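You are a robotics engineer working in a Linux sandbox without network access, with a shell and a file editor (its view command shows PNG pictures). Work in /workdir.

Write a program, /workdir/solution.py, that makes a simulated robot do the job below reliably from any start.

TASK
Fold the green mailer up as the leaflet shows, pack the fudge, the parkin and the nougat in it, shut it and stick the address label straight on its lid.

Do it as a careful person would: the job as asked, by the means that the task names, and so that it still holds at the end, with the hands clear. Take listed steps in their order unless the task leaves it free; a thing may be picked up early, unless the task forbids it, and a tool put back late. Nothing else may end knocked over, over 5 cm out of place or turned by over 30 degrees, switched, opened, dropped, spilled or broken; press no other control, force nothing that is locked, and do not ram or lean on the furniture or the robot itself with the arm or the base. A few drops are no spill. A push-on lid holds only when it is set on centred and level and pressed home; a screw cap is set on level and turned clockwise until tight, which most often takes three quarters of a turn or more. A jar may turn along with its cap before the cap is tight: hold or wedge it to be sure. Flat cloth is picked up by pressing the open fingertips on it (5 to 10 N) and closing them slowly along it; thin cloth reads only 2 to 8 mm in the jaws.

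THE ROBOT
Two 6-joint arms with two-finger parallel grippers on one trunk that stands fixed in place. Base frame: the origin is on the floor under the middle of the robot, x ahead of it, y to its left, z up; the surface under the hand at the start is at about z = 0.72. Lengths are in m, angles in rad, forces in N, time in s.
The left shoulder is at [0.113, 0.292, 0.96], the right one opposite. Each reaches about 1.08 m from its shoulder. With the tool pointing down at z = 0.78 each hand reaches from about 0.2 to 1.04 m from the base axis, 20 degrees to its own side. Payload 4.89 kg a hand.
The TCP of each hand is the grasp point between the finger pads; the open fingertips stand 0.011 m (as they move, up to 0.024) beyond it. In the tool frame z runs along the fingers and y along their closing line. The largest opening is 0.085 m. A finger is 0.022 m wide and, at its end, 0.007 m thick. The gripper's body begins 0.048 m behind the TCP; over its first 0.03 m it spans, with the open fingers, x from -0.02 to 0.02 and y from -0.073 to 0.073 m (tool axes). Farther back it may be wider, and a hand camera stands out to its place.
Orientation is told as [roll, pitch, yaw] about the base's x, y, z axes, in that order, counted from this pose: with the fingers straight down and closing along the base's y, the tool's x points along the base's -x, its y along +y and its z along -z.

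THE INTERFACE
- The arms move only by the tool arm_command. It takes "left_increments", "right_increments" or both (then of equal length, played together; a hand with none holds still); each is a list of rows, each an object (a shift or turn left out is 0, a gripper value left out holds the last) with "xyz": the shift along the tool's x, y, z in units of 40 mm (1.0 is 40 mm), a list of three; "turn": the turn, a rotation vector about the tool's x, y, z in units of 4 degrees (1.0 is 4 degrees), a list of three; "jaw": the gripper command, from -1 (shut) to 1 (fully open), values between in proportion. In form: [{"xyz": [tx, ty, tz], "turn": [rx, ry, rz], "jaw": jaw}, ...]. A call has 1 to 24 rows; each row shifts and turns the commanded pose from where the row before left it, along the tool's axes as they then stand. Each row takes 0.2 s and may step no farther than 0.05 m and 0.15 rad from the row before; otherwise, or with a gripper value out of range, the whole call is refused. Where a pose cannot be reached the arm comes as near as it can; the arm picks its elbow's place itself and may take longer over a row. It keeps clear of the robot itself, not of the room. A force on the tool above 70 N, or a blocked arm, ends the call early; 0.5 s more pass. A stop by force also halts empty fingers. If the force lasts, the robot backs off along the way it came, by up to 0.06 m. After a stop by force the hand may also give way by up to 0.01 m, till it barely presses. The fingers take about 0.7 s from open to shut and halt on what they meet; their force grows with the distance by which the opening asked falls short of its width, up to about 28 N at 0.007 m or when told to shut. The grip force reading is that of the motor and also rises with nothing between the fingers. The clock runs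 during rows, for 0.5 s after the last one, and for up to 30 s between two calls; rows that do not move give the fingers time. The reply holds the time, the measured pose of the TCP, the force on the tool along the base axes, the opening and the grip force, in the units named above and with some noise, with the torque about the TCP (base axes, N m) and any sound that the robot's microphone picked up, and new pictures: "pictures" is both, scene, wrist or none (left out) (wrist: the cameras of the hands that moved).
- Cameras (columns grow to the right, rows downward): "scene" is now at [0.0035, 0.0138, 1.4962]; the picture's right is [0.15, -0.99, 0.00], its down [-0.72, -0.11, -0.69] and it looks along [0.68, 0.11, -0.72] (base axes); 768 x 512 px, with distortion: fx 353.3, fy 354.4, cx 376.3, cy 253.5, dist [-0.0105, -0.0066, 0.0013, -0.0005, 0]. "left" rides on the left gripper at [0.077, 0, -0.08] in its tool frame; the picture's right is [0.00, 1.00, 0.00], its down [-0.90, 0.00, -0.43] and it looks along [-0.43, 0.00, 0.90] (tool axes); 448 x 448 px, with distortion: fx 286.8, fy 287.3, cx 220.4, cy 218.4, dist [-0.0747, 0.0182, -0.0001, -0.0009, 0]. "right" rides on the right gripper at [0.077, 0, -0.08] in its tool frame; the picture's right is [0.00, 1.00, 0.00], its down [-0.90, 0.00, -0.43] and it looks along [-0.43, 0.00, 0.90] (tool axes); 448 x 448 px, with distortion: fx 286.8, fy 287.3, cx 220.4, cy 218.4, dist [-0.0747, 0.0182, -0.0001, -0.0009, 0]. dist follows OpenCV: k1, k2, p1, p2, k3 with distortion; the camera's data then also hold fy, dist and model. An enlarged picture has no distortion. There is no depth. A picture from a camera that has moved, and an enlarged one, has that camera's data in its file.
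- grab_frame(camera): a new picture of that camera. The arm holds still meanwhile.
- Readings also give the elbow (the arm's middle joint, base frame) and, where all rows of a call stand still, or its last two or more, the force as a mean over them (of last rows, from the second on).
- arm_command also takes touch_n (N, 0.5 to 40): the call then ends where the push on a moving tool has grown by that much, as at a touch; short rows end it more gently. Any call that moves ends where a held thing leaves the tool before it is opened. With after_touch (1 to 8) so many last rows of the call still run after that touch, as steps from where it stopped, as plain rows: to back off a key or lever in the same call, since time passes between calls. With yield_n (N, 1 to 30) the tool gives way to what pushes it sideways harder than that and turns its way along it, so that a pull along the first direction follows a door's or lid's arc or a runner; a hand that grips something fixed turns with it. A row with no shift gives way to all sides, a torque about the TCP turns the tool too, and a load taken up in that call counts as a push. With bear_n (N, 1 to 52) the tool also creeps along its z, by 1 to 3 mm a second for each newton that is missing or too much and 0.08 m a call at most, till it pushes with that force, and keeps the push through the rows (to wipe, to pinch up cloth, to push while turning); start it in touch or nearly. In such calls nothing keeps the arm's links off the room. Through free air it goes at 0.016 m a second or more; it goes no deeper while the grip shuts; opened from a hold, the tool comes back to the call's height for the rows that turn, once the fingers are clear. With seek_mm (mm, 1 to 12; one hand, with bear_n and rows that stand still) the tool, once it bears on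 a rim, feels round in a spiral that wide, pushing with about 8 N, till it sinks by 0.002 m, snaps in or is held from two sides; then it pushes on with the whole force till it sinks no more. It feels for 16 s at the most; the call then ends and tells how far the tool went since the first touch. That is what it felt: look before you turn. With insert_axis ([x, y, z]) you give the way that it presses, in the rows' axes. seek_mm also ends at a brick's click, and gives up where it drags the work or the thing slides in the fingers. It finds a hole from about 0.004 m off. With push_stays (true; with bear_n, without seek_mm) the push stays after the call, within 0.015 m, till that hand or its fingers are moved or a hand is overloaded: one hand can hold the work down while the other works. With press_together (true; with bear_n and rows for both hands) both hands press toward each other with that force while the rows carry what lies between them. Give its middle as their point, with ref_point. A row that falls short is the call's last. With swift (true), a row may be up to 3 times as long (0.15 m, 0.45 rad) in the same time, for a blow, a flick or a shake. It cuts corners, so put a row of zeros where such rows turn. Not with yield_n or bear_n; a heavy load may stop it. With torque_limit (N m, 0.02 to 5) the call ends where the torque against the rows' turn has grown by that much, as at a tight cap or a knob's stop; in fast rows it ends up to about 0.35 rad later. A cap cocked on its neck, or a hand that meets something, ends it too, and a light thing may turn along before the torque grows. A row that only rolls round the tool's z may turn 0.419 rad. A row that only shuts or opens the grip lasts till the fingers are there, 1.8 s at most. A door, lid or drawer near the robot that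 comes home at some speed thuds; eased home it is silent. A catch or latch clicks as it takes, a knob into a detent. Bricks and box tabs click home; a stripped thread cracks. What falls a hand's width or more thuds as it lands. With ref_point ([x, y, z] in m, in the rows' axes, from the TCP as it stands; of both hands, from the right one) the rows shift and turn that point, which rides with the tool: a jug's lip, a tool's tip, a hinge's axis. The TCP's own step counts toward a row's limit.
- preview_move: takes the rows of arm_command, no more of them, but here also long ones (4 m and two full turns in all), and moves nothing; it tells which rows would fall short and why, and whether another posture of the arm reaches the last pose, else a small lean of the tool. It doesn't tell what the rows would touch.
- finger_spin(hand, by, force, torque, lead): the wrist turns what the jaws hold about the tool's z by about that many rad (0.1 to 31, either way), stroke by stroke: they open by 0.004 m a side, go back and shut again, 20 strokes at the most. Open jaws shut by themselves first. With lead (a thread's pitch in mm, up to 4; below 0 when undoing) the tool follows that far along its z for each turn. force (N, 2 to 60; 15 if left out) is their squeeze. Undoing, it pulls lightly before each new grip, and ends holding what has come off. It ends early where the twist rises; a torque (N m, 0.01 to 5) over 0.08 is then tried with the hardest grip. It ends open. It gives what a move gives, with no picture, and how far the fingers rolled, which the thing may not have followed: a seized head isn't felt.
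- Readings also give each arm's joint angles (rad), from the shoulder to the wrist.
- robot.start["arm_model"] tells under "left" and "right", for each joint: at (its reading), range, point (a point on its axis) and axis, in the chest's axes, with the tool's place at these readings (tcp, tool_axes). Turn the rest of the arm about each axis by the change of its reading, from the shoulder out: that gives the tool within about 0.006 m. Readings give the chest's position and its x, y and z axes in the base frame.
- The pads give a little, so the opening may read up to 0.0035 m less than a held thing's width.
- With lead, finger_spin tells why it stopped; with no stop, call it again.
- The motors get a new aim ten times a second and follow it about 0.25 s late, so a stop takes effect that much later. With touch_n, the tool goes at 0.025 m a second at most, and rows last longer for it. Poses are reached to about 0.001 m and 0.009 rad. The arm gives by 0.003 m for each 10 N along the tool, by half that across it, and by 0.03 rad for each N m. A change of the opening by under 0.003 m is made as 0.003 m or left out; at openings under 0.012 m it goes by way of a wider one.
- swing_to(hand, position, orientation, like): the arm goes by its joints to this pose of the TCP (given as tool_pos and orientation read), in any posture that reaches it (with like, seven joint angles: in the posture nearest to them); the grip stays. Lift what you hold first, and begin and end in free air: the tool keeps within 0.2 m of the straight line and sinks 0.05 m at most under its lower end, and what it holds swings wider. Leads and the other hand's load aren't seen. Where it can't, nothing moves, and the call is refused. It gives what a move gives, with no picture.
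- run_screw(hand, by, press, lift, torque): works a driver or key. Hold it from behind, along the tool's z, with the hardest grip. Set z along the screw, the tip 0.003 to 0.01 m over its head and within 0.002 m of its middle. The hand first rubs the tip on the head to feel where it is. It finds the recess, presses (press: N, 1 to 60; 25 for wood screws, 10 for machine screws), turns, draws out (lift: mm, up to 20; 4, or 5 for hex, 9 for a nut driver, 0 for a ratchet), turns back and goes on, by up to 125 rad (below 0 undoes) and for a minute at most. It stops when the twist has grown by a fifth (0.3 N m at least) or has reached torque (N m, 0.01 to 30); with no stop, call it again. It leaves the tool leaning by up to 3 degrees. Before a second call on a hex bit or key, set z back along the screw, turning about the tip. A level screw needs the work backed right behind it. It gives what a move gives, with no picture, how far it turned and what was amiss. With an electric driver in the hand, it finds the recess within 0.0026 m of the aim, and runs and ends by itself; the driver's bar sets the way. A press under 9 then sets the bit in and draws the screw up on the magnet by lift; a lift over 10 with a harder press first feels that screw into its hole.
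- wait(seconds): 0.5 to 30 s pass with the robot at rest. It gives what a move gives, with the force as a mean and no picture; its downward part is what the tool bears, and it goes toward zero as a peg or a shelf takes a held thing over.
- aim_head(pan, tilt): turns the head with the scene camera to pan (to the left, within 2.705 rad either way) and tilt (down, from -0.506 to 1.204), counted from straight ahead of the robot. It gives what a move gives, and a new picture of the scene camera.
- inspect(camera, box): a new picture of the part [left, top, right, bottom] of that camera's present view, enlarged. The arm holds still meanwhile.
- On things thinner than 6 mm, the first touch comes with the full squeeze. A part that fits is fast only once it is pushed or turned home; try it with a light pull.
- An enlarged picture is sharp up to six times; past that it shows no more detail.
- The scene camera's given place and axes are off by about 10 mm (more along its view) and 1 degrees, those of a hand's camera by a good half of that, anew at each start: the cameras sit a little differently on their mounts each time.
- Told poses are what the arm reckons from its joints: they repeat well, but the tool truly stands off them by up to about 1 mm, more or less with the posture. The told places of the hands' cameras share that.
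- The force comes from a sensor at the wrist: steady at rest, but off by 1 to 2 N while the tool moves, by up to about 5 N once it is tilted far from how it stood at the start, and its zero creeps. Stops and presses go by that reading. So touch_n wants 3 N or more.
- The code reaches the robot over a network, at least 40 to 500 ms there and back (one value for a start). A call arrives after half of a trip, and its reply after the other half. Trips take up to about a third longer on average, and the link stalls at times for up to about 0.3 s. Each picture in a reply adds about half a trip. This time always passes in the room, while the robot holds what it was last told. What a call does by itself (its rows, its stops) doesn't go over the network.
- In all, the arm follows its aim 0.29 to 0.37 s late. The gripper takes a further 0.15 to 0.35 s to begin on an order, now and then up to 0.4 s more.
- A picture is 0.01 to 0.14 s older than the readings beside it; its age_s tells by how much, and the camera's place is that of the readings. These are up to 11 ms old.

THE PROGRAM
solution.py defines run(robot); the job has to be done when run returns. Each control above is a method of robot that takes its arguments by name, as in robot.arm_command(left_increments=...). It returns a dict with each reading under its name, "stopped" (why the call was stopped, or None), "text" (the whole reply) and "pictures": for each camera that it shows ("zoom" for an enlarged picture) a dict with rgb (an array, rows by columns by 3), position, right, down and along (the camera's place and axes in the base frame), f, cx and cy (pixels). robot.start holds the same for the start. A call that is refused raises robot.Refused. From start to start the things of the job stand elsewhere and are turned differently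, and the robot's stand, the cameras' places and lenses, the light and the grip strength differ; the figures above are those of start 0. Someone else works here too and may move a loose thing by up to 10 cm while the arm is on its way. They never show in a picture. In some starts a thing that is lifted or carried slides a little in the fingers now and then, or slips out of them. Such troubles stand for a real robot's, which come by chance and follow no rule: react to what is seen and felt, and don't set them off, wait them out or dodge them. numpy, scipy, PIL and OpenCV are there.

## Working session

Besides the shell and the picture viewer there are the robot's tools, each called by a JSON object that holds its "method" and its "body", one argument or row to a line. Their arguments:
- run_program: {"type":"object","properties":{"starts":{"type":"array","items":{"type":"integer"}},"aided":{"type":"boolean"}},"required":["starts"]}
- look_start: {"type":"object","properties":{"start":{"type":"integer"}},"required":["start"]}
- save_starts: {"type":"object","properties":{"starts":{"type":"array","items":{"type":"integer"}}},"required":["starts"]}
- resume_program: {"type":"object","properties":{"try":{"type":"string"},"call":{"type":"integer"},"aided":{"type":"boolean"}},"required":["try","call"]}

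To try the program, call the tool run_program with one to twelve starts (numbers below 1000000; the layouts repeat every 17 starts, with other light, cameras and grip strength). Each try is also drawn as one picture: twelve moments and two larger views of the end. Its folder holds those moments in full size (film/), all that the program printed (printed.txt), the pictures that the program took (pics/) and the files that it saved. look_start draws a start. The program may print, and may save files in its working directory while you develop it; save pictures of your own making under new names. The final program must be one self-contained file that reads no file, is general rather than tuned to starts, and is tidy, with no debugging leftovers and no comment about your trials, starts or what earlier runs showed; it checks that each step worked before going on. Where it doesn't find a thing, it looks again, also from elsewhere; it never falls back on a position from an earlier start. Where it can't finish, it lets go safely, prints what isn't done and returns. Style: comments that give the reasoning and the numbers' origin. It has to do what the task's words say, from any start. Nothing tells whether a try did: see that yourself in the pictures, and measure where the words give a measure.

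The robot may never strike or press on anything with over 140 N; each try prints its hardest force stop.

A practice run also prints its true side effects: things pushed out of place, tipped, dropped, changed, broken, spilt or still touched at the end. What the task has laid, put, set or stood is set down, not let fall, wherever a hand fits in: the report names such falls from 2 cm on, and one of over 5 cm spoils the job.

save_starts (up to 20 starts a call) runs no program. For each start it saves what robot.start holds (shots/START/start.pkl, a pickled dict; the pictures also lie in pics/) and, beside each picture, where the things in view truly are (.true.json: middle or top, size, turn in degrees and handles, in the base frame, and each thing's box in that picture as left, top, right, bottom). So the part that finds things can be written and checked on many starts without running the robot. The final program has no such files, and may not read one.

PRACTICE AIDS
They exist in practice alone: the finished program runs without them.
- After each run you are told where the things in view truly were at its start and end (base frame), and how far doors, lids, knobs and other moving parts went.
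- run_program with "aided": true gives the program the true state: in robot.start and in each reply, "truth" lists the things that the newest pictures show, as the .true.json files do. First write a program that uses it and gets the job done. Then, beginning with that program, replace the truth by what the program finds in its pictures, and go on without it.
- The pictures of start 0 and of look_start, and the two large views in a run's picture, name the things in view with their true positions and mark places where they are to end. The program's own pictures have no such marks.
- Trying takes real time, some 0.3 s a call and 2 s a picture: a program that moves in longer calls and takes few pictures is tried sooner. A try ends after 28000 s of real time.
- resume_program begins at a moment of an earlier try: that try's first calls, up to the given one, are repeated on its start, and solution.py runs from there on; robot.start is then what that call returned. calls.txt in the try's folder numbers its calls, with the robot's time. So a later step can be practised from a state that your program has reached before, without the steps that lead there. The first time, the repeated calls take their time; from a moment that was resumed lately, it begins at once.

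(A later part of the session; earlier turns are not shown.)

```bash
cd /workdir; cat src/fold.py src/lid.py
```

```text
# ---------------------------------------------------------------------------
# Folding the tray
# ---------------------------------------------------------------------------

PRY = 56.                   # opening of the jaws that raise a flap
# A crease sets slowly: held for 8 s, it springs back to 0.6 of its bend.  Front and
# back wall can be bent until their ears meet the side flaps, and then rest at 80 degrees.
DWELL = 8.
WALL_BEND, EAR_BEND, WING_BEND, TUCK_BEND, LID_BACK = 143., 148., 165., 85., -26.
SHUT = 83.                  # a lid that its tuck does not hold springs back to 70 degrees or less


class Flap:
    """All that hangs on one crease of the base, taken as one stiff panel."""

    def __init__(self, box, facing, distance, length, mirror=1):
        self.heading, self.mirror = box.yaw + facing, mirror
        self.out, self.along = level(self.heading), level(self.heading + 90 * mirror)
        self.crease = box.origin + distance * self.out + CARD / 2 * UP
        self.length = length
        self.pried = min(22., length / 6)    # how high its edge is lifted by friction

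    def point(self, radius, angle, along):
        """A point on its outer face when it is raised by angle."""
        ray, normal = (cos(a) * self.out + sin(a) * UP for a in (angle, angle - 90))
        return self.crease + along * self.along + radius * ray + CARD / 2 * normal

    def pusher(self, point, yaw, lean=0.):
        """Fingers side by side along the crease, leaning outward, with the middle
        of their tips' inner edge at point."""
        return tip_pose(point, yaw, PRY, lean, self.heading, corner=-self.out)

    def prier(self, point, yaw, finger, skew, roll):
        """Open fingers with the outer corner of one (+1 or -1 along the crease) at
        point; skew turns finger +1 ahead of the other, and roll raises it."""
        return tip_pose(point, yaw + skew * self.mirror, PRY, roll, self.heading - 90 * self.mirror,
                        corner=finger * self.along - self.out)

    def sweep(self, along, yaw, angles, lean):
        """Poses that push it through these angles.  While it is flatter than the
        fingers, its free edge rides on their side, held by friction and so by a
        squeeze along the card, until the push is steeper than the friction angle
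        of 30 degrees.  Later the tips push on its face, and low down, where they
        bend no other crease."""
        poses = []
        for angle in angles:
            tilt = min(lean, angle / 3)
            depth = np.interp(angle, (10, 50), (self.pried - 2, 12))
            squeeze = np.interp(self.length * sin(angle), (30, 70), (2, 0.5))
            if angle < 90 - tilt:
                point = self.point(self.length - squeeze, angle, along) - depth * (sin(tilt) * self.out + cos(tilt) * UP)
            else:
                radius = self.length - squeeze - depth
                point = self.point(np.interp(angle, (100, 130), (radius, min(radius, 95))), angle, along)
            poses.append(self.pusher(point, yaw, tilt))
        return poses

    def bend(self, along, yaw, angles, lean):
        radius = min(self.length - 12.5, 95)
        return [self.pusher(self.point(radius, angle, along), yaw, lean) for angle in angles]


def front_flap(box, mirror):
    return Flap(box, -90, HALF_DEPTH, 72.6, mirror)


def back_flap(box):
    return Flap(box, 90, HALF_DEPTH, 264.)


def side_flap(box, side):
    return Flap(box, 90 - 90 * side, HALF_LENGTH, 152., side)


def plan_front(box):
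    """Of the ways to pin the base and raise the front wall, that which leaves most
    room between the arms: (room, hand, mirror, yaw, the other hand's pose).  The
    finger that pries keeps clear of the thumb notch, and the pin is in line with it."""
    plans = []
    for hand, mirror, flip, spin, away in product(HANDS, (-1, 1), (0, 180), (0, 90, 180, 270), (45, 90, 135)):
        other, flap, spot = OTHER[hand], front_flap(box, mirror), box.at(22 * mirror, 28, CARD)
        pin = tip_pose(spot, wrist_yaw(other, spot, box.yaw + spin), 0, 15, box.yaw + away)
        yaw = wrist_yaw(hand, box.origin, flap.heading + flip)
        poses = [flap.prier(flap.point(flap.length + 12, 0, 25), yaw, 1, 6, roll) for roll in (0, 10)]
        gap = min(arm_gap(**{hand: pose, other: pin}) for pose in poses + flap.sweep(-10, yaw, (20, 70, 110, WALL_BEND), 15))
        if reaches(other, pin.shifted(60 * UP)) and reaches(hand, poses[0].shifted(60 * UP)):
            plans.append((gap, hand, mirror, yaw, pin))
    return max(plans, key=lambda plan: plan[0], default=(-1e3,))


def plan_drag(box, ways, along=0.):
    """The first of these ways that a hand can follow with the front wall in its grip,
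    this far along it and below the thumb notch: (way, hand, poses), or None."""
    for way in ways:
        middle = way[len(way) // 2]
        for hand, flip in product(sorted(HANDS, key=lambda hand: SIDE[hand] * middle.origin[1]), (0, 180)):
            offset = wrist_yaw(hand, middle.origin, middle.yaw + flip) - middle.yaw
            poses = [tip_pose(at.at(along, -HALF_DEPTH, 32), at.yaw + offset) for at in (box, *way)]
            if all(abs(pose.yaw - wrist_middle(hand, pose.tcp)) < 160 and reaches(hand, pose.shifted(50 * UP)) for pose in poses):
                return way, hand, poses
    return None


class Folder(Bench):
    def pry(self, hand, flap, along, yaw, squeeze):
        """Get a finger below the edge of a flap that lies flat, and return the flap's
        angle then.  No fingertip fits under the card, so one finger is pressed against
        the edge and lifts it by friction while the other stays down on the table,
        ready to take over."""
        arms, half, lift = self.arms, PRY / 2 + FINGER, flap.pried
        corner = flap.point(flap.length + 9, 0, along + half)
        start = flap.prier(corner, yaw, 1, 6, 0)
        arms.travel({hand: start.shifted(25 * UP)}, CLEAR)
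        if not arms.feel(hand, -31 * UP) or arms.measured(hand).tip[2] > TABLE + 6:
            raise Missed('the fingers did not find the table')
        floor = arms.measured(hand).tip[2]
        arms.go(hand, arms.aim[hand].shifted(3 * UP), arms.aim[hand].at_height(floor + 0.1))
        free = arms.force(hand)
        while (arms.force(hand) - free) @ flap.out < 3:     # a touch that builds up no force was a rub on the table
            beyond = (arms.aim[hand].tcp - start.tcp) @ flap.out + 20
            if beyond < 1 or not arms.feel(hand, -beyond * flap.out, 4, 1):
                raise Missed("the fingers did not find the card's edge")
            edge = corner + arms.aim[hand].tcp - start.tcp
            arms.go(hand, arms.aim[hand].shifted(-squeeze * flap.out))
        flap.crease = flap.crease + ((edge - corner) @ flap.out + 9) * flap.out

        def held(height):
            return edge + height * UP - (squeeze + height ** 2 / (2 * flap.length)) * flap.out
        roll = np.degrees(np.arcsin((lift - 1) / (2 * half)))
        low = held(lift) - 2 * half * cos(roll) * flap.along - (lift - 1) * UP
        arms.go(hand, *[flap.prier(held(t * lift), yaw, 1, 6, t * roll) for t in steps(0, 1, 2.5 / lift)[1:]])
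        arms.go(hand, flap.prier(held(lift), yaw, 1, 0, roll), flap.prier(low, yaw, -1, -6, roll), swing=3)
        return np.degrees(np.arcsin((lift + 8) / flap.length))

    def take_up(self, hand, flap, angle, along, yaw, lean, squeeze=3.):
        """Get the fingers behind a flap that rests at this angle, and return its angle then."""
        if flap.length * sin(angle) < flap.pried + 8:
            angle = self.pry(hand, flap, along, yaw, squeeze)
            self.arms.go(hand, *flap.sweep(along, yaw, [angle], lean), swing=3)
        else:
            pose, = flap.sweep(along, yaw, [angle], lean)
            self.arms.travel({hand: pose.shifted(30 * flap.out)}, max(CLEAR, pose.tip[2] + 40))
            self.arms.go(hand, pose, step=10)
        return angle

    def set_wall(self, hand, flap, angle, along, yaw, lean):
        """Bend a wall well past upright, let its crease set, and ease it back."""
        self.arms.go(hand, *flap.sweep(along, yaw, steps(angle, WALL_BEND, 3 if flap.length > 100 else 6), lean))
        self.arms.call('wait', seconds=DWELL)
        back = flap.bend(along, yaw, steps(WALL_BEND, 70, 10), lean)
        self.arms.go(hand, *back, back[-1].shifted(lean * 2 * flap.out))

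    def raise_front(self):
        gap, *plan = plan_front(self.box)
        if gap < 10:
            raise Missed('the front wall is out of reach')
        hand, mirror, yaw, pin = plan
        self.pin(OTHER[hand], pin, 45)      # the card slides unless the pin's friction outdoes the squeeze
        flap = front_flap(self.box, mirror)
        angle = self.take_up(hand, flap, self.folds.get('front', 0), -10, yaw, 15, squeeze=4)
        self.set_wall(hand, flap, angle, -10, yaw, 15)
        self.arms.let_up(OTHER[hand])

    def drag(self, plan):
        """Take the mailer by its front wall and slide it along a planned way."""
        if plan is None:
            raise Failed('no hand can slide the mailer to a free place')
        arms, (_, hand, poses) = self.arms, plan
        self.onto_mailer(hand, poses[0].jaws(60))
        arms.jaws(hand, 0)
        stopped = arms.opening(hand) < 1 or arms.go(hand, *poses[1:], step=20, swing=4)
        arms.jaws(hand, 60)
        turned = arms.aim[hand].yaw - poses[0].yaw
        offset = turn(turned * UP) @ (self.box.origin - poses[0].tcp)
        self.box = Frame(vec(*(arms.aim[hand].tcp + offset)[:2], TABLE), wrap(self.box.yaw + turned))
        if stopped:
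            raise Missed('the front wall slipped from the fingers')

    def raise_back(self):
        """The back wall is raised by the far edge of the tuck.  The lid comes down over
        the base when it is bent, so the pin stands on the left flap."""
        spot = self.box.at(-158, -22, CARD)
        self.pin('left', tip_pose(spot, wrist_yaw('left', spot, self.box.yaw), 0, 35, self.box.yaw + 180, -UP), 30)
        flap, yaw = back_flap(self.box), self.box.yaw + 270
        angle = self.take_up('right', flap, self.folds.get('back', 0), 10, yaw, 30)
        self.set_wall('right', flap, angle, 10, yaw, 30)
        self.arms.go('right', tip_pose(self.box.at(320, 170, 130), 90))     # round the lid's wing
        self.arms.let_up('left')

    def face(self, name, folds, x, y):
        """Where a spot of the blank lies on a panel's outer face, and the face's normal."""
        point, beyond = self.box.to_world(placed(name, folds, np.array([(x, y, -CARD / 2), (x, y, -CARD / 2 - 1)])))
        return point, beyond - point

    def against(self, name, angle, spot, lean, toward):
        """Shut fingers with their tips against the outer face of a panel that is folded by
        angle, at this spot of the blank; they lean toward a heading in the mailer's frame."""
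        point, normal = self.face(name, {**self.folds, name: angle}, *spot)
        pose = tip_pose(point, self.box.yaw - SQUARE, 0, lean, self.box.yaw + toward)
        return pose.shifted(abs(normal @ pose.axes[:, :2]) @ (11, FINGER) * normal)

    def pin_base(self, hand):
        side = SIDE[hand]
        spot = self.box.at(45 * side, -2, CARD)
        self.pin(hand, tip_pose(spot, self.box.yaw + 90 + 90 * side, 0, 8, self.box.yaw + 90 - 90 * side), 25)

    def fold_ears(self, hand):
        """Turn in the ears on this hand's side.  At the back the fingers lean far out
        at first, to pass under the lid's wing."""
        arms, side = self.arms, SIDE[hand]
        self.pin_base(OTHER[hand])
        for wall, end in (('front', -1), ('back', 1)):
            name = f'{hand} {wall} ear'

            def pose(angle):
                lean, swung = (np.interp(angle, (0, 45, 90, 150), knots) for knots in ((57, 55, 38, 20), (-20, 0, 20, 25)))
                if wall == 'front':
                    lean, swung = 15, -40 + angle / 2.5
                return self.against(name, angle, (144 * side, 88 * end), lean, 90 - side * (90 + end * swung))
            if self.folds.get(name, 0) < 72:
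                start = pose(0).shifted(self.box.way(0, 14 * end))
                arms.travel({hand: start.shifted(self.box.way(60 * side, 0, 45))}, TABLE + 100)
                arms.go(hand, start, *map(pose, steps(0, EAR_BEND, 8)))
                arms.call('wait', seconds=DWELL)
                arms.go(hand, *map(pose, steps(EAR_BEND, 70, 15)), pose(70).shifted(self.box.way(90 * side, 0, 70)))
        arms.let_up(OTHER[hand])

    def rolled(self, side, angle, radius, outer=90.):
        """A point on an inner wall that is rolled in by angle while the outer wall is
        raised by outer.  Of the two creases at the top the outer one gives first."""
        hand, top = HANDS[side > 0], min(90, 0.7 * angle)
        folds = {hand + ' outer': outer, hand + ' top': top, hand + ' inner': angle - top}
        return self.face(hand + ' inner', folds, side * (183 + radius), -20)[0]

    def straddle(self, side, angle, creased=False):
        """Jaws across a side wall: one fingertip on the inner wall, which is rolled
        in by angle, the other outside the outer wall.  An open finger curls up when
        it is pushed end on, so the hand leans to take the push on its pad.  A wall that
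        is creased already sags outward, and is taken shorter so that its edge can't slip by."""
        out = self.box.way(side, 0)
        if creased:
            lean, gap, radius = np.interp(angle, (84, 115), (25, 0)), 0.5, np.interp(angle, (130, 160), (48, 63))
        else:
            lean, gap, radius = np.interp(angle, (90, 120, 150), (25, 18, 0)), np.interp(angle, (84, 100, 145), (5, 3, 0.5)), 63
        inner = self.rolled(side, angle, radius)
        inner[2] = max(inner[2], TABLE + 17.5)      # from 160 degrees on, the wall rides up on its tabs
        opening = (HALF_LENGTH + CARD / 2 + gap - (inner - self.box.origin) @ out) / cos(lean)
        middle = inner + opening / 2 * (cos(lean) * out - sin(lean) * UP)
        return tip_pose(middle, self.box.yaw + 90, opening, lean, heading(out))

    def draw_walls_up(self, hand):
        """Hold the front and the back wall upright with one hand: its open fingers
        press on the tops of two ears and drag them toward each other."""
        arms, side = self.arms, SIDE[hand]

        def pose(z, opening):
            return tip_pose(self.box.at(102 * side, -1, z), self.box.yaw + 90 + 90 * side, opening)
        arms.travel({hand: pose(86, OPEN)}, CLEAR)
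        if not arms.feel(hand, -16 * UP):
            raise Missed('the ears were not under the hand')
        top = arms.measured(hand).tip[2] - TABLE
        arms.go(hand, *[pose(top - 3 + t * (68 - top), OPEN - 33 * t) for t in np.linspace(0, 1, 9)])
        arms.hold_down(hand, 14)

    def raise_side(self, hand, first):
        """Raise a side flap, begin to roll its inner half in, and bring the jaws across it."""
        arms, side, other = self.arms, SIDE[hand], OTHER[hand]
        self.pin_base(other)
        flap, yaw = side_flap(self.box, side), self.box.yaw + 90 + 90 * side
        angle = self.take_up(hand, flap, self.folds.get(hand + ' outer', 0), -20, yaw, 15)
        self.box = Frame(self.box.origin + flap.crease - side_flap(self.box, side).crease, self.box.yaw)
        self.loose = {hand + ' outer': 27, hand + ' top': 0}
        if first:       # crease it and lay it back, so that it does not push the unpinned mailer away
            arms.go(hand, *flap.sweep(-20, yaw, [*steps(angle, 55, 4), *steps(55, 27, 5)], 15))
            arms.let_up(other)
            self.draw_walls_up(other)
        arms.go(hand, *flap.sweep(-20, yaw, steps(30 if first else angle, 88, 4), 15))
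        arms.go(hand, *[flap.pusher(self.rolled(side, a, 60), yaw, 15 - a / 4) for a in steps(0, 60, 8)])
        # A quarter turn about the finger that lies on the card, while the jaws open fully.
        turning = np.linspace((0, PRY, 60), (90, OPEN - 1, 72), 13)[1:]
        arms.go(hand, *[tip_pose(self.rolled(side, roll, 62) + (11 * cos(spin) + (opening / 2 + FINGER) * sin(spin)) * flap.out,
                                 yaw - side * spin, opening) for spin, opening, roll in turning])
        arms.go(hand, self.straddle(side, 84), step=5, swing=4)
        if first:
            arms.insist(other, arms.aim[other].at_height(TABLE + 72))

    def regain_side(self, hand, first, outer, roll):
        """Bring the jaws across a side wall that has sprung back half rolled: the inner
        finger presses the roll down until the outer one is below its top, and that one
        then sets it upright.  This pushes the mailer, so the other hand keeps its hold."""
        side = SIDE[hand]
        if first:
            self.draw_walls_up(OTHER[hand])
        else:
            self.pin_base(OTHER[hand])
        upright = self.straddle(side, 84, creased=True)
        sprung = self.rolled(side, min(roll, 174 - outer), 48, outer) - self.rolled(side, 84, 48)
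        self.arms.travel({hand: upright.shifted(sprung + self.box.way(12 * side, 0, 12))}, CLEAR + 40)
        self.arms.go(hand, upright.shifted(self.box.way(side * (WALL * cos(outer) + 8), 0, -17 * cos(outer))), upright, step=5)

    def fold_side(self, hand):
        """Raise a side wall, roll its inner half in over the ears, and push its tabs
        into the slots.  The roll jams on the ears unless front and back wall stand
        upright; for the first side the other hand has to hold them so."""
        arms, side, first = self.arms, SIDE[hand], not self.locked
        outer, top = (self.folds.get(f'{hand} {crease}', 0) for crease in ('outer', 'top'))
        creased = outer > 70 or outer + top > 90
        if creased:
            self.regain_side(hand, first, outer, top)
        else:
            self.raise_side(hand, first)
        self.loose = {hand + ' outer': 48, hand + ' top': 105}      # about 0.6 of upright, and of the full roll
        way = [self.straddle(side, 84).shifted(self.box.way(55 * side, 0, 20)), self.straddle(side, 84, creased)]
        with suppress(Missed):
            for angle in (100, 115, 130, 145, 160, 170):
                way.append(self.straddle(side, angle, creased))
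                arms.insist(hand, way[-1], step=4, swing=3)
                if arms.opening(hand) > way[-1].opening + 8:
                    raise Missed('the roll jams')
            self.push_tabs(hand)
        # A wall that has not locked springs back, and would wedge between jaws that rose
        # straight up.  So they undo the roll and follow it outward.
        for pose in way[::-1]:
            with suppress(Overloaded):
                arms.insist(hand, pose, step=10)
        arms.go(hand, arms.aim[hand].at_height(CLEAR))
        arms.let_up(OTHER[hand])

    def push_tabs(self, hand):
        """Squeeze the rolled wall, which brings its tabs over the slots, and push it down.
        The pads begin to slide at about 30 N, with the arm 12 mm behind its aim; each
        stroke takes the tabs a little deeper, until both click."""
        arms, side = self.arms, SIDE[hand]
        home = self.straddle(side, 180).jaws(0).shifted(self.box.way(-0.7 * side, 0, 1))
        for _ in range(2 * ATTEMPTS):
            arms.insist(hand, home, step=2)
            if arms.opening(hand) > 13:     # the tabs stick on the floor: ease them by lifting
                arms.insist(hand, home.shifted(4 * UP), step=1)
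            if arms.opening(hand) < 7:      # not three layers of card
                return
            if arms.opening(hand) < 13:
                for depth in (14, 18, 21, 24):
                    clicked = arms.clicks >= 2
                    arms.insist(hand, home.shifted(-depth * UP), step=2)
                    if clicked:
                        break
                arms.insist(hand, replace(arms.aim[hand], tcp=arms.measured(hand).tcp), step=5)
            arms.insist(hand, arms.aim[hand].jaws(arms.opening(hand) + 11))
            if arms.clicks >= 2:
                self.locked.add(hand)
                self.loose = {}
                self.folds.update({'front': 89.5, 'back': 89.5, hand + ' front ear': 90, hand + ' back ear': 90,
                                   hand + ' outer': 90, hand + ' top': 82, hand + ' inner': 98})
                return
            arms.insist(hand, home.jaws(arms.aim[hand].opening))

    # -- the lid ------------------------------------------------------------

    def pin_wall(self, hand):
        side = SIDE[hand]
        spot = self.box.at(109 * side, -25, 76)
        self.pin(hand, tip_pose(spot, self.box.yaw + 90 + 90 * side, 0, 18, self.box.yaw + 90 - 90 * side), 18)

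    def fold_wing(self, hand):
        arms, side = self.arms, SIDE[hand]

        def pose(angle):
            lean, swung = (np.interp(angle, (0, 45, 90, 170), knots) for knots in ((55, 55, 45, 40), (-25, 5, 30, 60)))
            return self.against(hand + ' wing', angle, (136 * side, 178), lean, 90 - side * (90 + swung))
        self.pin_wall(OTHER[hand])
        start = pose(0).shifted(self.box.way(0, 16))
        arms.travel({hand: start.shifted(self.box.way(80 * side, 0, 20))}, CLEAR)
        arms.go(hand, start, *map(pose, steps(0, WING_BEND, 8)))
        arms.call('wait', seconds=DWELL)
        arms.go(hand, *map(pose, steps(WING_BEND, 75, 15)), pose(75).shifted(self.box.way(90 * side, -30, 30)))
        arms.let_up(OTHER[hand])

    def crease_tuck(self):
        """Take the tuck from beyond its free edge and bend it toward the front."""
        arms, now = self.arms, self.folds.get('tuck', 0)

        def grip(tuck, opening=0.):
            point = self.box.to_world(placed('tuck', {**self.folds, 'tuck': tuck}, vec(30, 302, 0)))
            lean = self.folds['back'] + self.folds['lid'] + tuck - 90
            return tip_pose(point, self.box.yaw + 180, 0, lean, self.box.yaw - 90).jaws(opening)

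        def beyond(pose):
            return pose.shifted(-60 * pose.axes[:, 2])
        self.pin_wall('left')
        arms.travel({'right': beyond(grip(now, OPEN))}, TABLE + 300)
        arms.go('right', grip(now, OPEN))
        arms.jaws('right', 0)
        arms.go('right', *map(grip, steps(now, TUCK_BEND, 5)))
        arms.call('wait', seconds=5)
        arms.go('right', *map(grip, steps(TUCK_BEND, 50, 5)))
        arms.jaws('right', 50)
        arms.go('right', beyond(arms.aim['right']))
        arms.let_up('left')

    def astride(self, lid, tuck, gap=0.):
        """Open fingers astride the tuck's crease, one tip on the lid, one on the tuck."""
        folds = {**self.folds, 'lid': lid, 'tuck': tuck}
        rear, rear_normal = self.face('lid', folds, 30, 232)
        front, front_normal = self.face('tuck', folds, 30, 301)
        span = rear + gap * rear_normal - front - gap * front_normal
        lean = np.degrees(np.arcsin(span[2] / np.linalg.norm(span)))
        return tip_pose(front + gap * front_normal + span / 2, self.box.yaw + 180, np.linalg.norm(span), lean, self.box.yaw - 90)

    def on_lid(self, lid, lean, opening):
        """The rear fingertip's inner edge on the lid."""
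        point, _ = self.face('lid', {**self.folds, 'lid': lid}, 30, 232)
        across = cos(lean) * self.box.way(0, -1) - sin(lean) * UP
        return tip_pose(point + opening / 2 * across, self.box.yaw + 180, opening, lean, self.box.yaw - 90)

    def shut_lid(self):
        """One finger brings the lid down while the other curls the tuck in, until its edge
        is behind the front wall: at 112 degrees it passes it by 8 mm, and at 114 it would
        meet the wings.  Then the first finger alone presses the lid home."""
        arms = self.arms
        self.pin_wall('left')
        start = self.astride(self.folds['lid'] + 4, self.folds['tuck'], 6)
        arms.travel({'right': start.shifted(-40 * start.axes[:, 2] + 15 * UP)}, TABLE + 300)
        arms.go('right', start)
        for lid, tuck in ((5, 50), (12, 65), (20, 80), (30, 95), (40, 106), (50, 112), (58, 112), (64, 111), (70, 106)):
            if lid > self.folds['lid']:
                arms.insist('right', self.astride(lid, tuck), step=5, swing=3)
        for lid, lean, opening in ((70, 35, 56), (72, 15, 56), (75, -5, 56), (78, -15, 50), (80, -15, 0), (84, -8, 0), (92, 0, 0)):
            arms.insist('right', self.on_lid(lid, lean, opening), step=4, swing=4)
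        arms.call('wait', seconds=DWELL)
        arms.go('right', arms.aim['right'].at_height(CLEAR), step=10)
        arms.let_up('left')

    def reopen_lid(self):
        """Bend a lid that did not stay shut back past upright, with a finger under the
        tuck's corner.  The tuck curls only against a lid that resists from the start."""
        def pose(lid):
            tip = self.box.to_world(placed('tuck', {**self.folds, 'lid': lid}, vec(66, 295, 14)))
            return tip_pose(tip, self.box.yaw + 180, 0, 55, self.box.yaw)
        arms, now = self.arms, self.folds['lid']
        self.pin_wall('left')
        arms.travel({'right': pose(now + 4).shifted(self.box.way(70, 0))}, CLEAR + 40)
        arms.go('right', pose(now + 4), *map(pose, steps(now, LID_BACK, 5)), step=15)
        arms.call('wait', seconds=DWELL)
        arms.go('right', *map(pose, steps(LID_BACK, 25, 10)), pose(25).shifted(self.box.way(90, 0)))
        arms.let_up('left')

    def work_lid(self, step):
        """Do a step, and find the angles of lid and tuck.  From the head, the bent tuck is
        seen edge on, and a lid that stands ajar has the outline of a shut one.  So a hand
        looks from the side, with its camera nearly level."""
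        try:
            step()
        except Overloaded:
            self.withdraw()
        self.park()
        self.arms.travel({'left': tip_pose(self.box.at(-200, 0, 210), self.box.yaw, OPEN, 55, self.box.yaw + 180)}, TABLE + 210)
        covered = coverage(self.eyes.grab('left'))
        states = [{**self.folds, 'lid': lid, 'tuck': tuck} for lid in range(90, -22, -3) for tuck in range(102, -1, -6)]
        self.folds = max(states, key=partial(covered, self.box))
        if self.folds['lid'] > SHUT:
            self.folds['tuck'] = 90     # it is hidden behind the front wall
```

```bash
cd /workdir; for f in motion model vision things bench fold lid pack main; do awk -v f=$f 'length>120{print f":"NR":"length": "$0}' src/$f.py; done; cat src/dev.py
```

```text
vision:168:128:         self.off = offsets[best + 2] + np.clip(0.25 * (after - before) / np.maximum(2 * peak - before - after, 1e-3), -0.5, 0.5)
vision:195:122:     first = np.concatenate([box.origin[:2], [box.yaw], [folds.get(name, 0) for name in free], np.zeros(6 * len(cameras))])
vision:201:121:         return (Frame(vec(*values[:2], TABLE), values[2]), {**folds, **dict(zip(free, values[3:]))}, {**errors, **found})
vision:215:123:         tolerance = np.concatenate([np.maximum(0.6, (30 if apart else reach / 3) * outline.scale) for outline in outlines])
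vision:221:128:             step = -np.linalg.solve(weighted @ slopes + np.diag(spread ** -2.), weighted @ now + (values - first) / spread ** 2)
vision:269:137:     fits = [optimize.minimize(cost, first, method='Nelder-Mead', options={'initial_simplex': first + simplex, 'xatol': 0.7, 'fatol': 99})
things:14:123:     return np.array([(x * length / 2, y * width / 2, z) for z in heights for x, y in ((1, 1), (-1, 1), (-1, -1), (1, -1))])
things:31:123:             return ((view.project(Frame(vec(*values[:2], z), values[2]).to_world(corners)) @ ways).max(0) - extent) / scale
things:32:129:         best = min((optimize.least_squares(misfit, (*middle[:2], yaw), loss='soft_l1', max_nfev=20) for yaw in (0, 45, 90, 135)),
things:39:121:     return cv2.morphologyEx(cv2.morphologyEx(mask.astype(np.uint8), cv2.MORPH_CLOSE, square), cv2.MORPH_OPEN, square) > 0
things:48:123:             'nougat': (blue > 0.3) & ((red + 0.5 * blue > 0.17) | view.clipped) & (red < 0.35) & (view.light > -0.9)}[name]
things:109:121:         red, blue, light, green = (view.sample(image, pixels) for image in (view.red, view.blue, view.light, view.green))
things:138:148:             return min(*[self.at(outline + far * level(heading(aim) + angle), distances).min() for far in range(20, 121, 10)], 15) - abs(angle) / 10
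things:146:134:             [first, (x, y, start.yaw + before * total), (x, y, start.yaw + after * total), (*goal.at(*MIDDLE)[:2], start.yaw + total)]
things:160:127:             yield [Frame(Frame(vec(x, y, TABLE), yaw).at(*-MIDDLE), yaw) for x, y, yaw in places[best, :, 1::2].reshape(-1, 3)]
bench:28:125:         away = {hand: PARK[hand] for hand in hands or HANDS if np.linalg.norm(self.arms.aim[hand].tcp - PARK[hand].tcp) > 10}
bench:158:140:         pose = next((pose for pose in poses if min(clearance(hand, pose.shifted(z * UP), self.box, self.folds) for z in (0, 60)) > 0), None)
fold:53:121:                 point = self.point(self.length - squeeze, angle, along) - depth * (sin(tilt) * self.out + cos(tilt) * UP)
fold:87:125:         gap = min(arm_gap(**{hand: pose, other: pin}) for pose in poses + flap.sweep(-10, yaw, (20, 70, 110, WALL_BEND), 15))
fold:101:130:             if all(abs(pose.yaw - wrist_middle(hand, pose.tcp)) < 160 and reaches(hand, pose.shifted(50 * UP)) for pose in poses):
fold:218:123:                 lean, swung = (np.interp(angle, (0, 45, 90, 150), knots) for knots in ((57, 55, 38, 20), (-20, 0, 20, 25)))
fold:246:128:             lean, gap, radius = np.interp(angle, (90, 120, 150), (25, 18, 0)), np.interp(angle, (84, 100, 145), (5, 3, 0.5)), 63
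fold:283:128:         arms.go(hand, *[tip_pose(self.rolled(side, roll, 62) + (11 * cos(spin) + (opening / 2 + FINGER) * sin(spin)) * flap.out,
fold:301:127:         self.arms.go(hand, upright.shifted(self.box.way(side * (WALL * cos(outer) + 8), 0, -17 * cos(outer))), upright, step=5)
lid:52:129:         return tip_pose(front + gap * front_normal + span / 2, self.box.yaw + 180, np.linalg.norm(span), lean, self.box.yaw - 90)
lid:72:131:         for lid, lean, opening in ((70, 35, 56), (72, 15, 56), (75, -5, 56), (78, -15, 50), (80, -15, 0), (84, -8, 0), (92, 0, 0)):
lid:101:128:         self.arms.travel({'left': tip_pose(self.box.at(-200, 0, 210), self.box.yaw, OPEN, 55, self.box.yaw + 180)}, TABLE + 210)
pack:110:124:         if arms.go('left', *[pose.jaws(width - 5) for pose in poses], step=35, swing=6) or arms.opening('left') < width - 4:
pack:125:132:         spot = spots[np.argmax(np.minimum(free, 90) - np.linalg.norm(spots - sweet.origin, axis=1) / 20 - 99 * (spots[:, 0] > 830))]
pack:178:130:         if sweet is None or (abs(place.to_local(sweet.origin)[:2]) > (9, 15)).any() or abs(wrap(sweet.yaw - place.yaw, 180)) > 10:
pack:207:127:             label_grip(at, flip, back).shifted(z * UP) for at in (label, place) for back in (15, 55) for z in (0, 80)])), None)
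pack:296:122:             way = [Frame(self.box.at(0, -40), self.box.yaw), *(plan[0] if plan else next(room.ways(self.box, self.goal)))]
pack:304:121:                     by = room.free_shift(self.box.to_world(RIM[RIM_CUT]), self.goal.at(*MIDDLE) - middle, room.to_things)

# ======================= dev only =======================
import pickle,os,sys,traceback
np.set_printoptions(suppress=True,linewidth=200)
def log(*a):
    with open('log.txt','a') as f: print(*a,file=f)
def short(n): return n.replace('green mailer ','').replace('green ','')
def truth(g): return {short(t['name']):t for t in g.reading.get('truth',[])}
def tframe(t): return Frame(vec(t['centre'][0]*1000,t['centre'][1]*1000,720),t['yaw'])
def where():
    f=sys._getframe(2); names=[]
    while f:
        n=f.f_code.co_name
        if not n.startswith(('_','<')) and n not in('call','move','go','run','achieve','wrapped'): names.append(n)
        f=f.f_back
        if n=='run': break
    return '<'.join(names[:3])
_call=Arms.call
JOB=[None]; FORCE=None
def _c(s,name,**k):
    s.n=getattr(s,'n',0)+1
    r=_call(s,name,**k)
    s.known={**getattr(s,'known',{}),**truth(s)}
    for l in r['text'].split('\n'):
        if name not in('inspect','grab_frame') and l and not l.startswith(('t:','left_','right_','chest','head','truth','left joints','right joints')) and 'changed by as much' not in l and 'stops so far' not in l: log(f'   [{s.n}]>',l[:250])
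    if name in('inspect','grab_frame'):
        cam=k['camera']; pic=r['pictures']['zoom' if name=='inspect' else cam]
        os.makedirs('snaps',exist_ok=True); j=JOB[0]
        pickle.dump({'pic':pic,'camera':cam,'truth':dict(s.known),'errors':dict(j.eyes.errors),'wood':j.eyes.woods.get(cam),'box':j.box and (j.box.origin,j.box.yaw),'folds':dict(j.folds),'t':s.reading['t']},open(f'snaps/{s.n:03d}_{where().replace("<","-")}_{cam}.pkl','wb'))
    return r
Arms.call=_c
def state(g,b):
    T=truth(g); o=' '.join(f"{''.join(w[0] for w in n.split())}={t['now']:.0f}" for n,t in sorted(T.items()) if 'now' in t and abs(t['now'])>1.5)
    if 'mailer' in T and b: o+=f" box={np.round(b.to_local(vec(*T['mailer']['centre'])*1000))},{T['mailer']['yaw']-b.yaw:.1f},{T['mailer']['tilt']}"
    return o
_play=Arms._play
def _p(g,part,options):
    r=_play(g,part,options); b=JOB[0].box or Frame(vec(0,0,720),0); B=turn(b.yaw*UP)
    o=f'[{g.n} {g.reading["t"]:.0f}s] {where()}{" STOP" if r else ""}'
    for h in part:
        m=g.measured(h); o+=f' |{h[0]} {np.round(b.to_local(m.tip),1)} e={np.round((m.tcp-g.aim[h].tcp)@B,1)} F={np.round(g.force(h)@B,1)} o={g.opening(h):.1f}'
    log(' '.join((o+' '+state(g,JOB[0].box)).split())); return r
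Arms._play=_p
def traced(owner,name,show):
    f=getattr(owner,name) if owner else globals()[name]
    def wrapped(*a,**k):
        try: r=f(*a,**k)
        except (Missed,Failed) as e: log(f'!! {name}: {type(e).__name__} {e}'); raise
        log(f'** [{JOB[0].arms.n}] {name}:',show(r,*a)); return r
    if owner: setattr(owner,name,wrapped)
    else: globals()[name]=wrapped
def fr(f): return f and f'{f.origin.round(1)} {f.yaw:.1f}'
def vs(f,n):
    t=JOB[0].arms.known.get(n)
    return fr(f), f and t and f'true-found {(vec(*t["centre"])*1000-f.origin).round(1)} {wrap(t["yaw"]-f.yaw,180):.1f} tilt {t["tilt"]}'
def seen(j): return vs(j.box,'mailer'),{''.join(w[0] for w in n.split()):round(float(a)) for n,a in j.folds.items()},state(j.arms,None)
traced(Bench,'see',lambda v,j:(round(Outline(v,j.box,j.folds).agreement(),2),seen(j)))
traced(Bench,'check',lambda v,j:vs(j.box,'mailer'))
traced(Bench,'calibrate',lambda v,j:(vs(j.box,'mailer'),{c:e.round(2) for c,e in j.eyes.errors.items()}))
traced(None,'find_sweet',lambda f,v,n,*z:(n,v.camera,vs(f,n)))
traced(None,'find_label',lambda f,v,*z:(v.camera,vs(f,'address label')))
traced(None,'hanging_label',lambda f,v,p:f and (p.to_local(f.origin).round(1),round(f.yaw-p.yaw,1)))
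traced(None,'plan_front',lambda p,b:p[:4])
traced(Job,'work_lid',lambda v,j,s:seen(j))
traced(Job,'workplace',lambda f,j:fr(f))
for _n in('pry','pick','carry','peel_label','drag','slid','draw_out','slide'): traced(Job,_n,lambda r,*a:r if isinstance(r,(int,float)) else '')
_init=Missed.__init__
def _i(s,*a): log('!! Missed:',*a); _init(s,*a)
Missed.__init__=_i
KEEP=('box','folds','locked','packed','goal')
def flat(x):
    if isinstance(x,(Frame,Pose,View)): return ('@obj',type(x).__name__,flat(x.__dict__))
    if isinstance(x,dict): return {k:flat(v) for k,v in x.items()}
    return x
def unflat(x):
    if isinstance(x,tuple) and len(x)==3 and isinstance(x[0],str) and x[0]=='@obj':
        o=object.__new__(globals()[x[1]]); o.__dict__.update(unflat(x[2])); return o
    if isinstance(x,dict): return {k:unflat(v) for k,v in x.items()}
    return x
def save(job,k):
    g=job.arms; g.call('wait',seconds=0.5)
    eyes={a:v for a,v in job.eyes.__dict__.items() if a!='arms'}; sc=eyes['scene']=unflat(flat(eyes['scene']))
    for a in('red','blue','light','green','screened'): sc.__dict__.pop(a,0)
    state=flat({'job':{a:getattr(job,a) for a in KEEP if hasattr(job,a)},'eyes':eyes,'aim':g.aim,'stage':k,'n':g.n,'known':g.known})
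    pickle.dump({'t':g.reading['t'],'pos':g.reading['left_tool_pos'],'state':state},open(f'stage_{k:02d}_call{g.n}.pkl','wb'))
def run(robot):
    if robot.start['t']>1: Eyes.__init__=lambda s,a:setattr(s,'arms',a)
    job=JOB[0]=Job(robot); g=job.arms; g.n=0; g.known=truth(g); first=0; base=0
    if robot.start['t']>1:
        import glob
        for p in sorted(glob.glob('/workdir/runs/*/stage_*.pkl'),reverse=True):
            d=pickle.load(open(p,'rb'))
            if FORCE and FORCE in p or not FORCE and abs(d['t']-robot.start['t'])<1e-3 and np.allclose(d['pos'],robot.start['left_tool_pos'],atol=3e-4): break
        else: raise SystemExit('no saved stage')
        d=unflat(d['state']); job.__dict__.update(d['job']); job.eyes.__dict__.update(d['eyes']); g.aim=d['aim']; first=d['stage']; g.n=d['n']; g.known=d['known']
        log('resumed',p)
        if FORCE: g.aim={h:g.measured(h) for h in HANDS}; job.see()
    try:
        for k,(name,step) in list(enumerate(job.steps()))[first:LAST]:
            if k>first: save(job,k)
            log(f'===== {k} {name} (call {g.n}, {g.reading["t"]:.0f}s)'); step()
        save(job,k+1); log('===== DONE',g.n,g.reading['t'])
    except Exception as e:
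        log('===== FAILED',traceback.format_exc()[-700:]); print('FAILED',repr(e))
```

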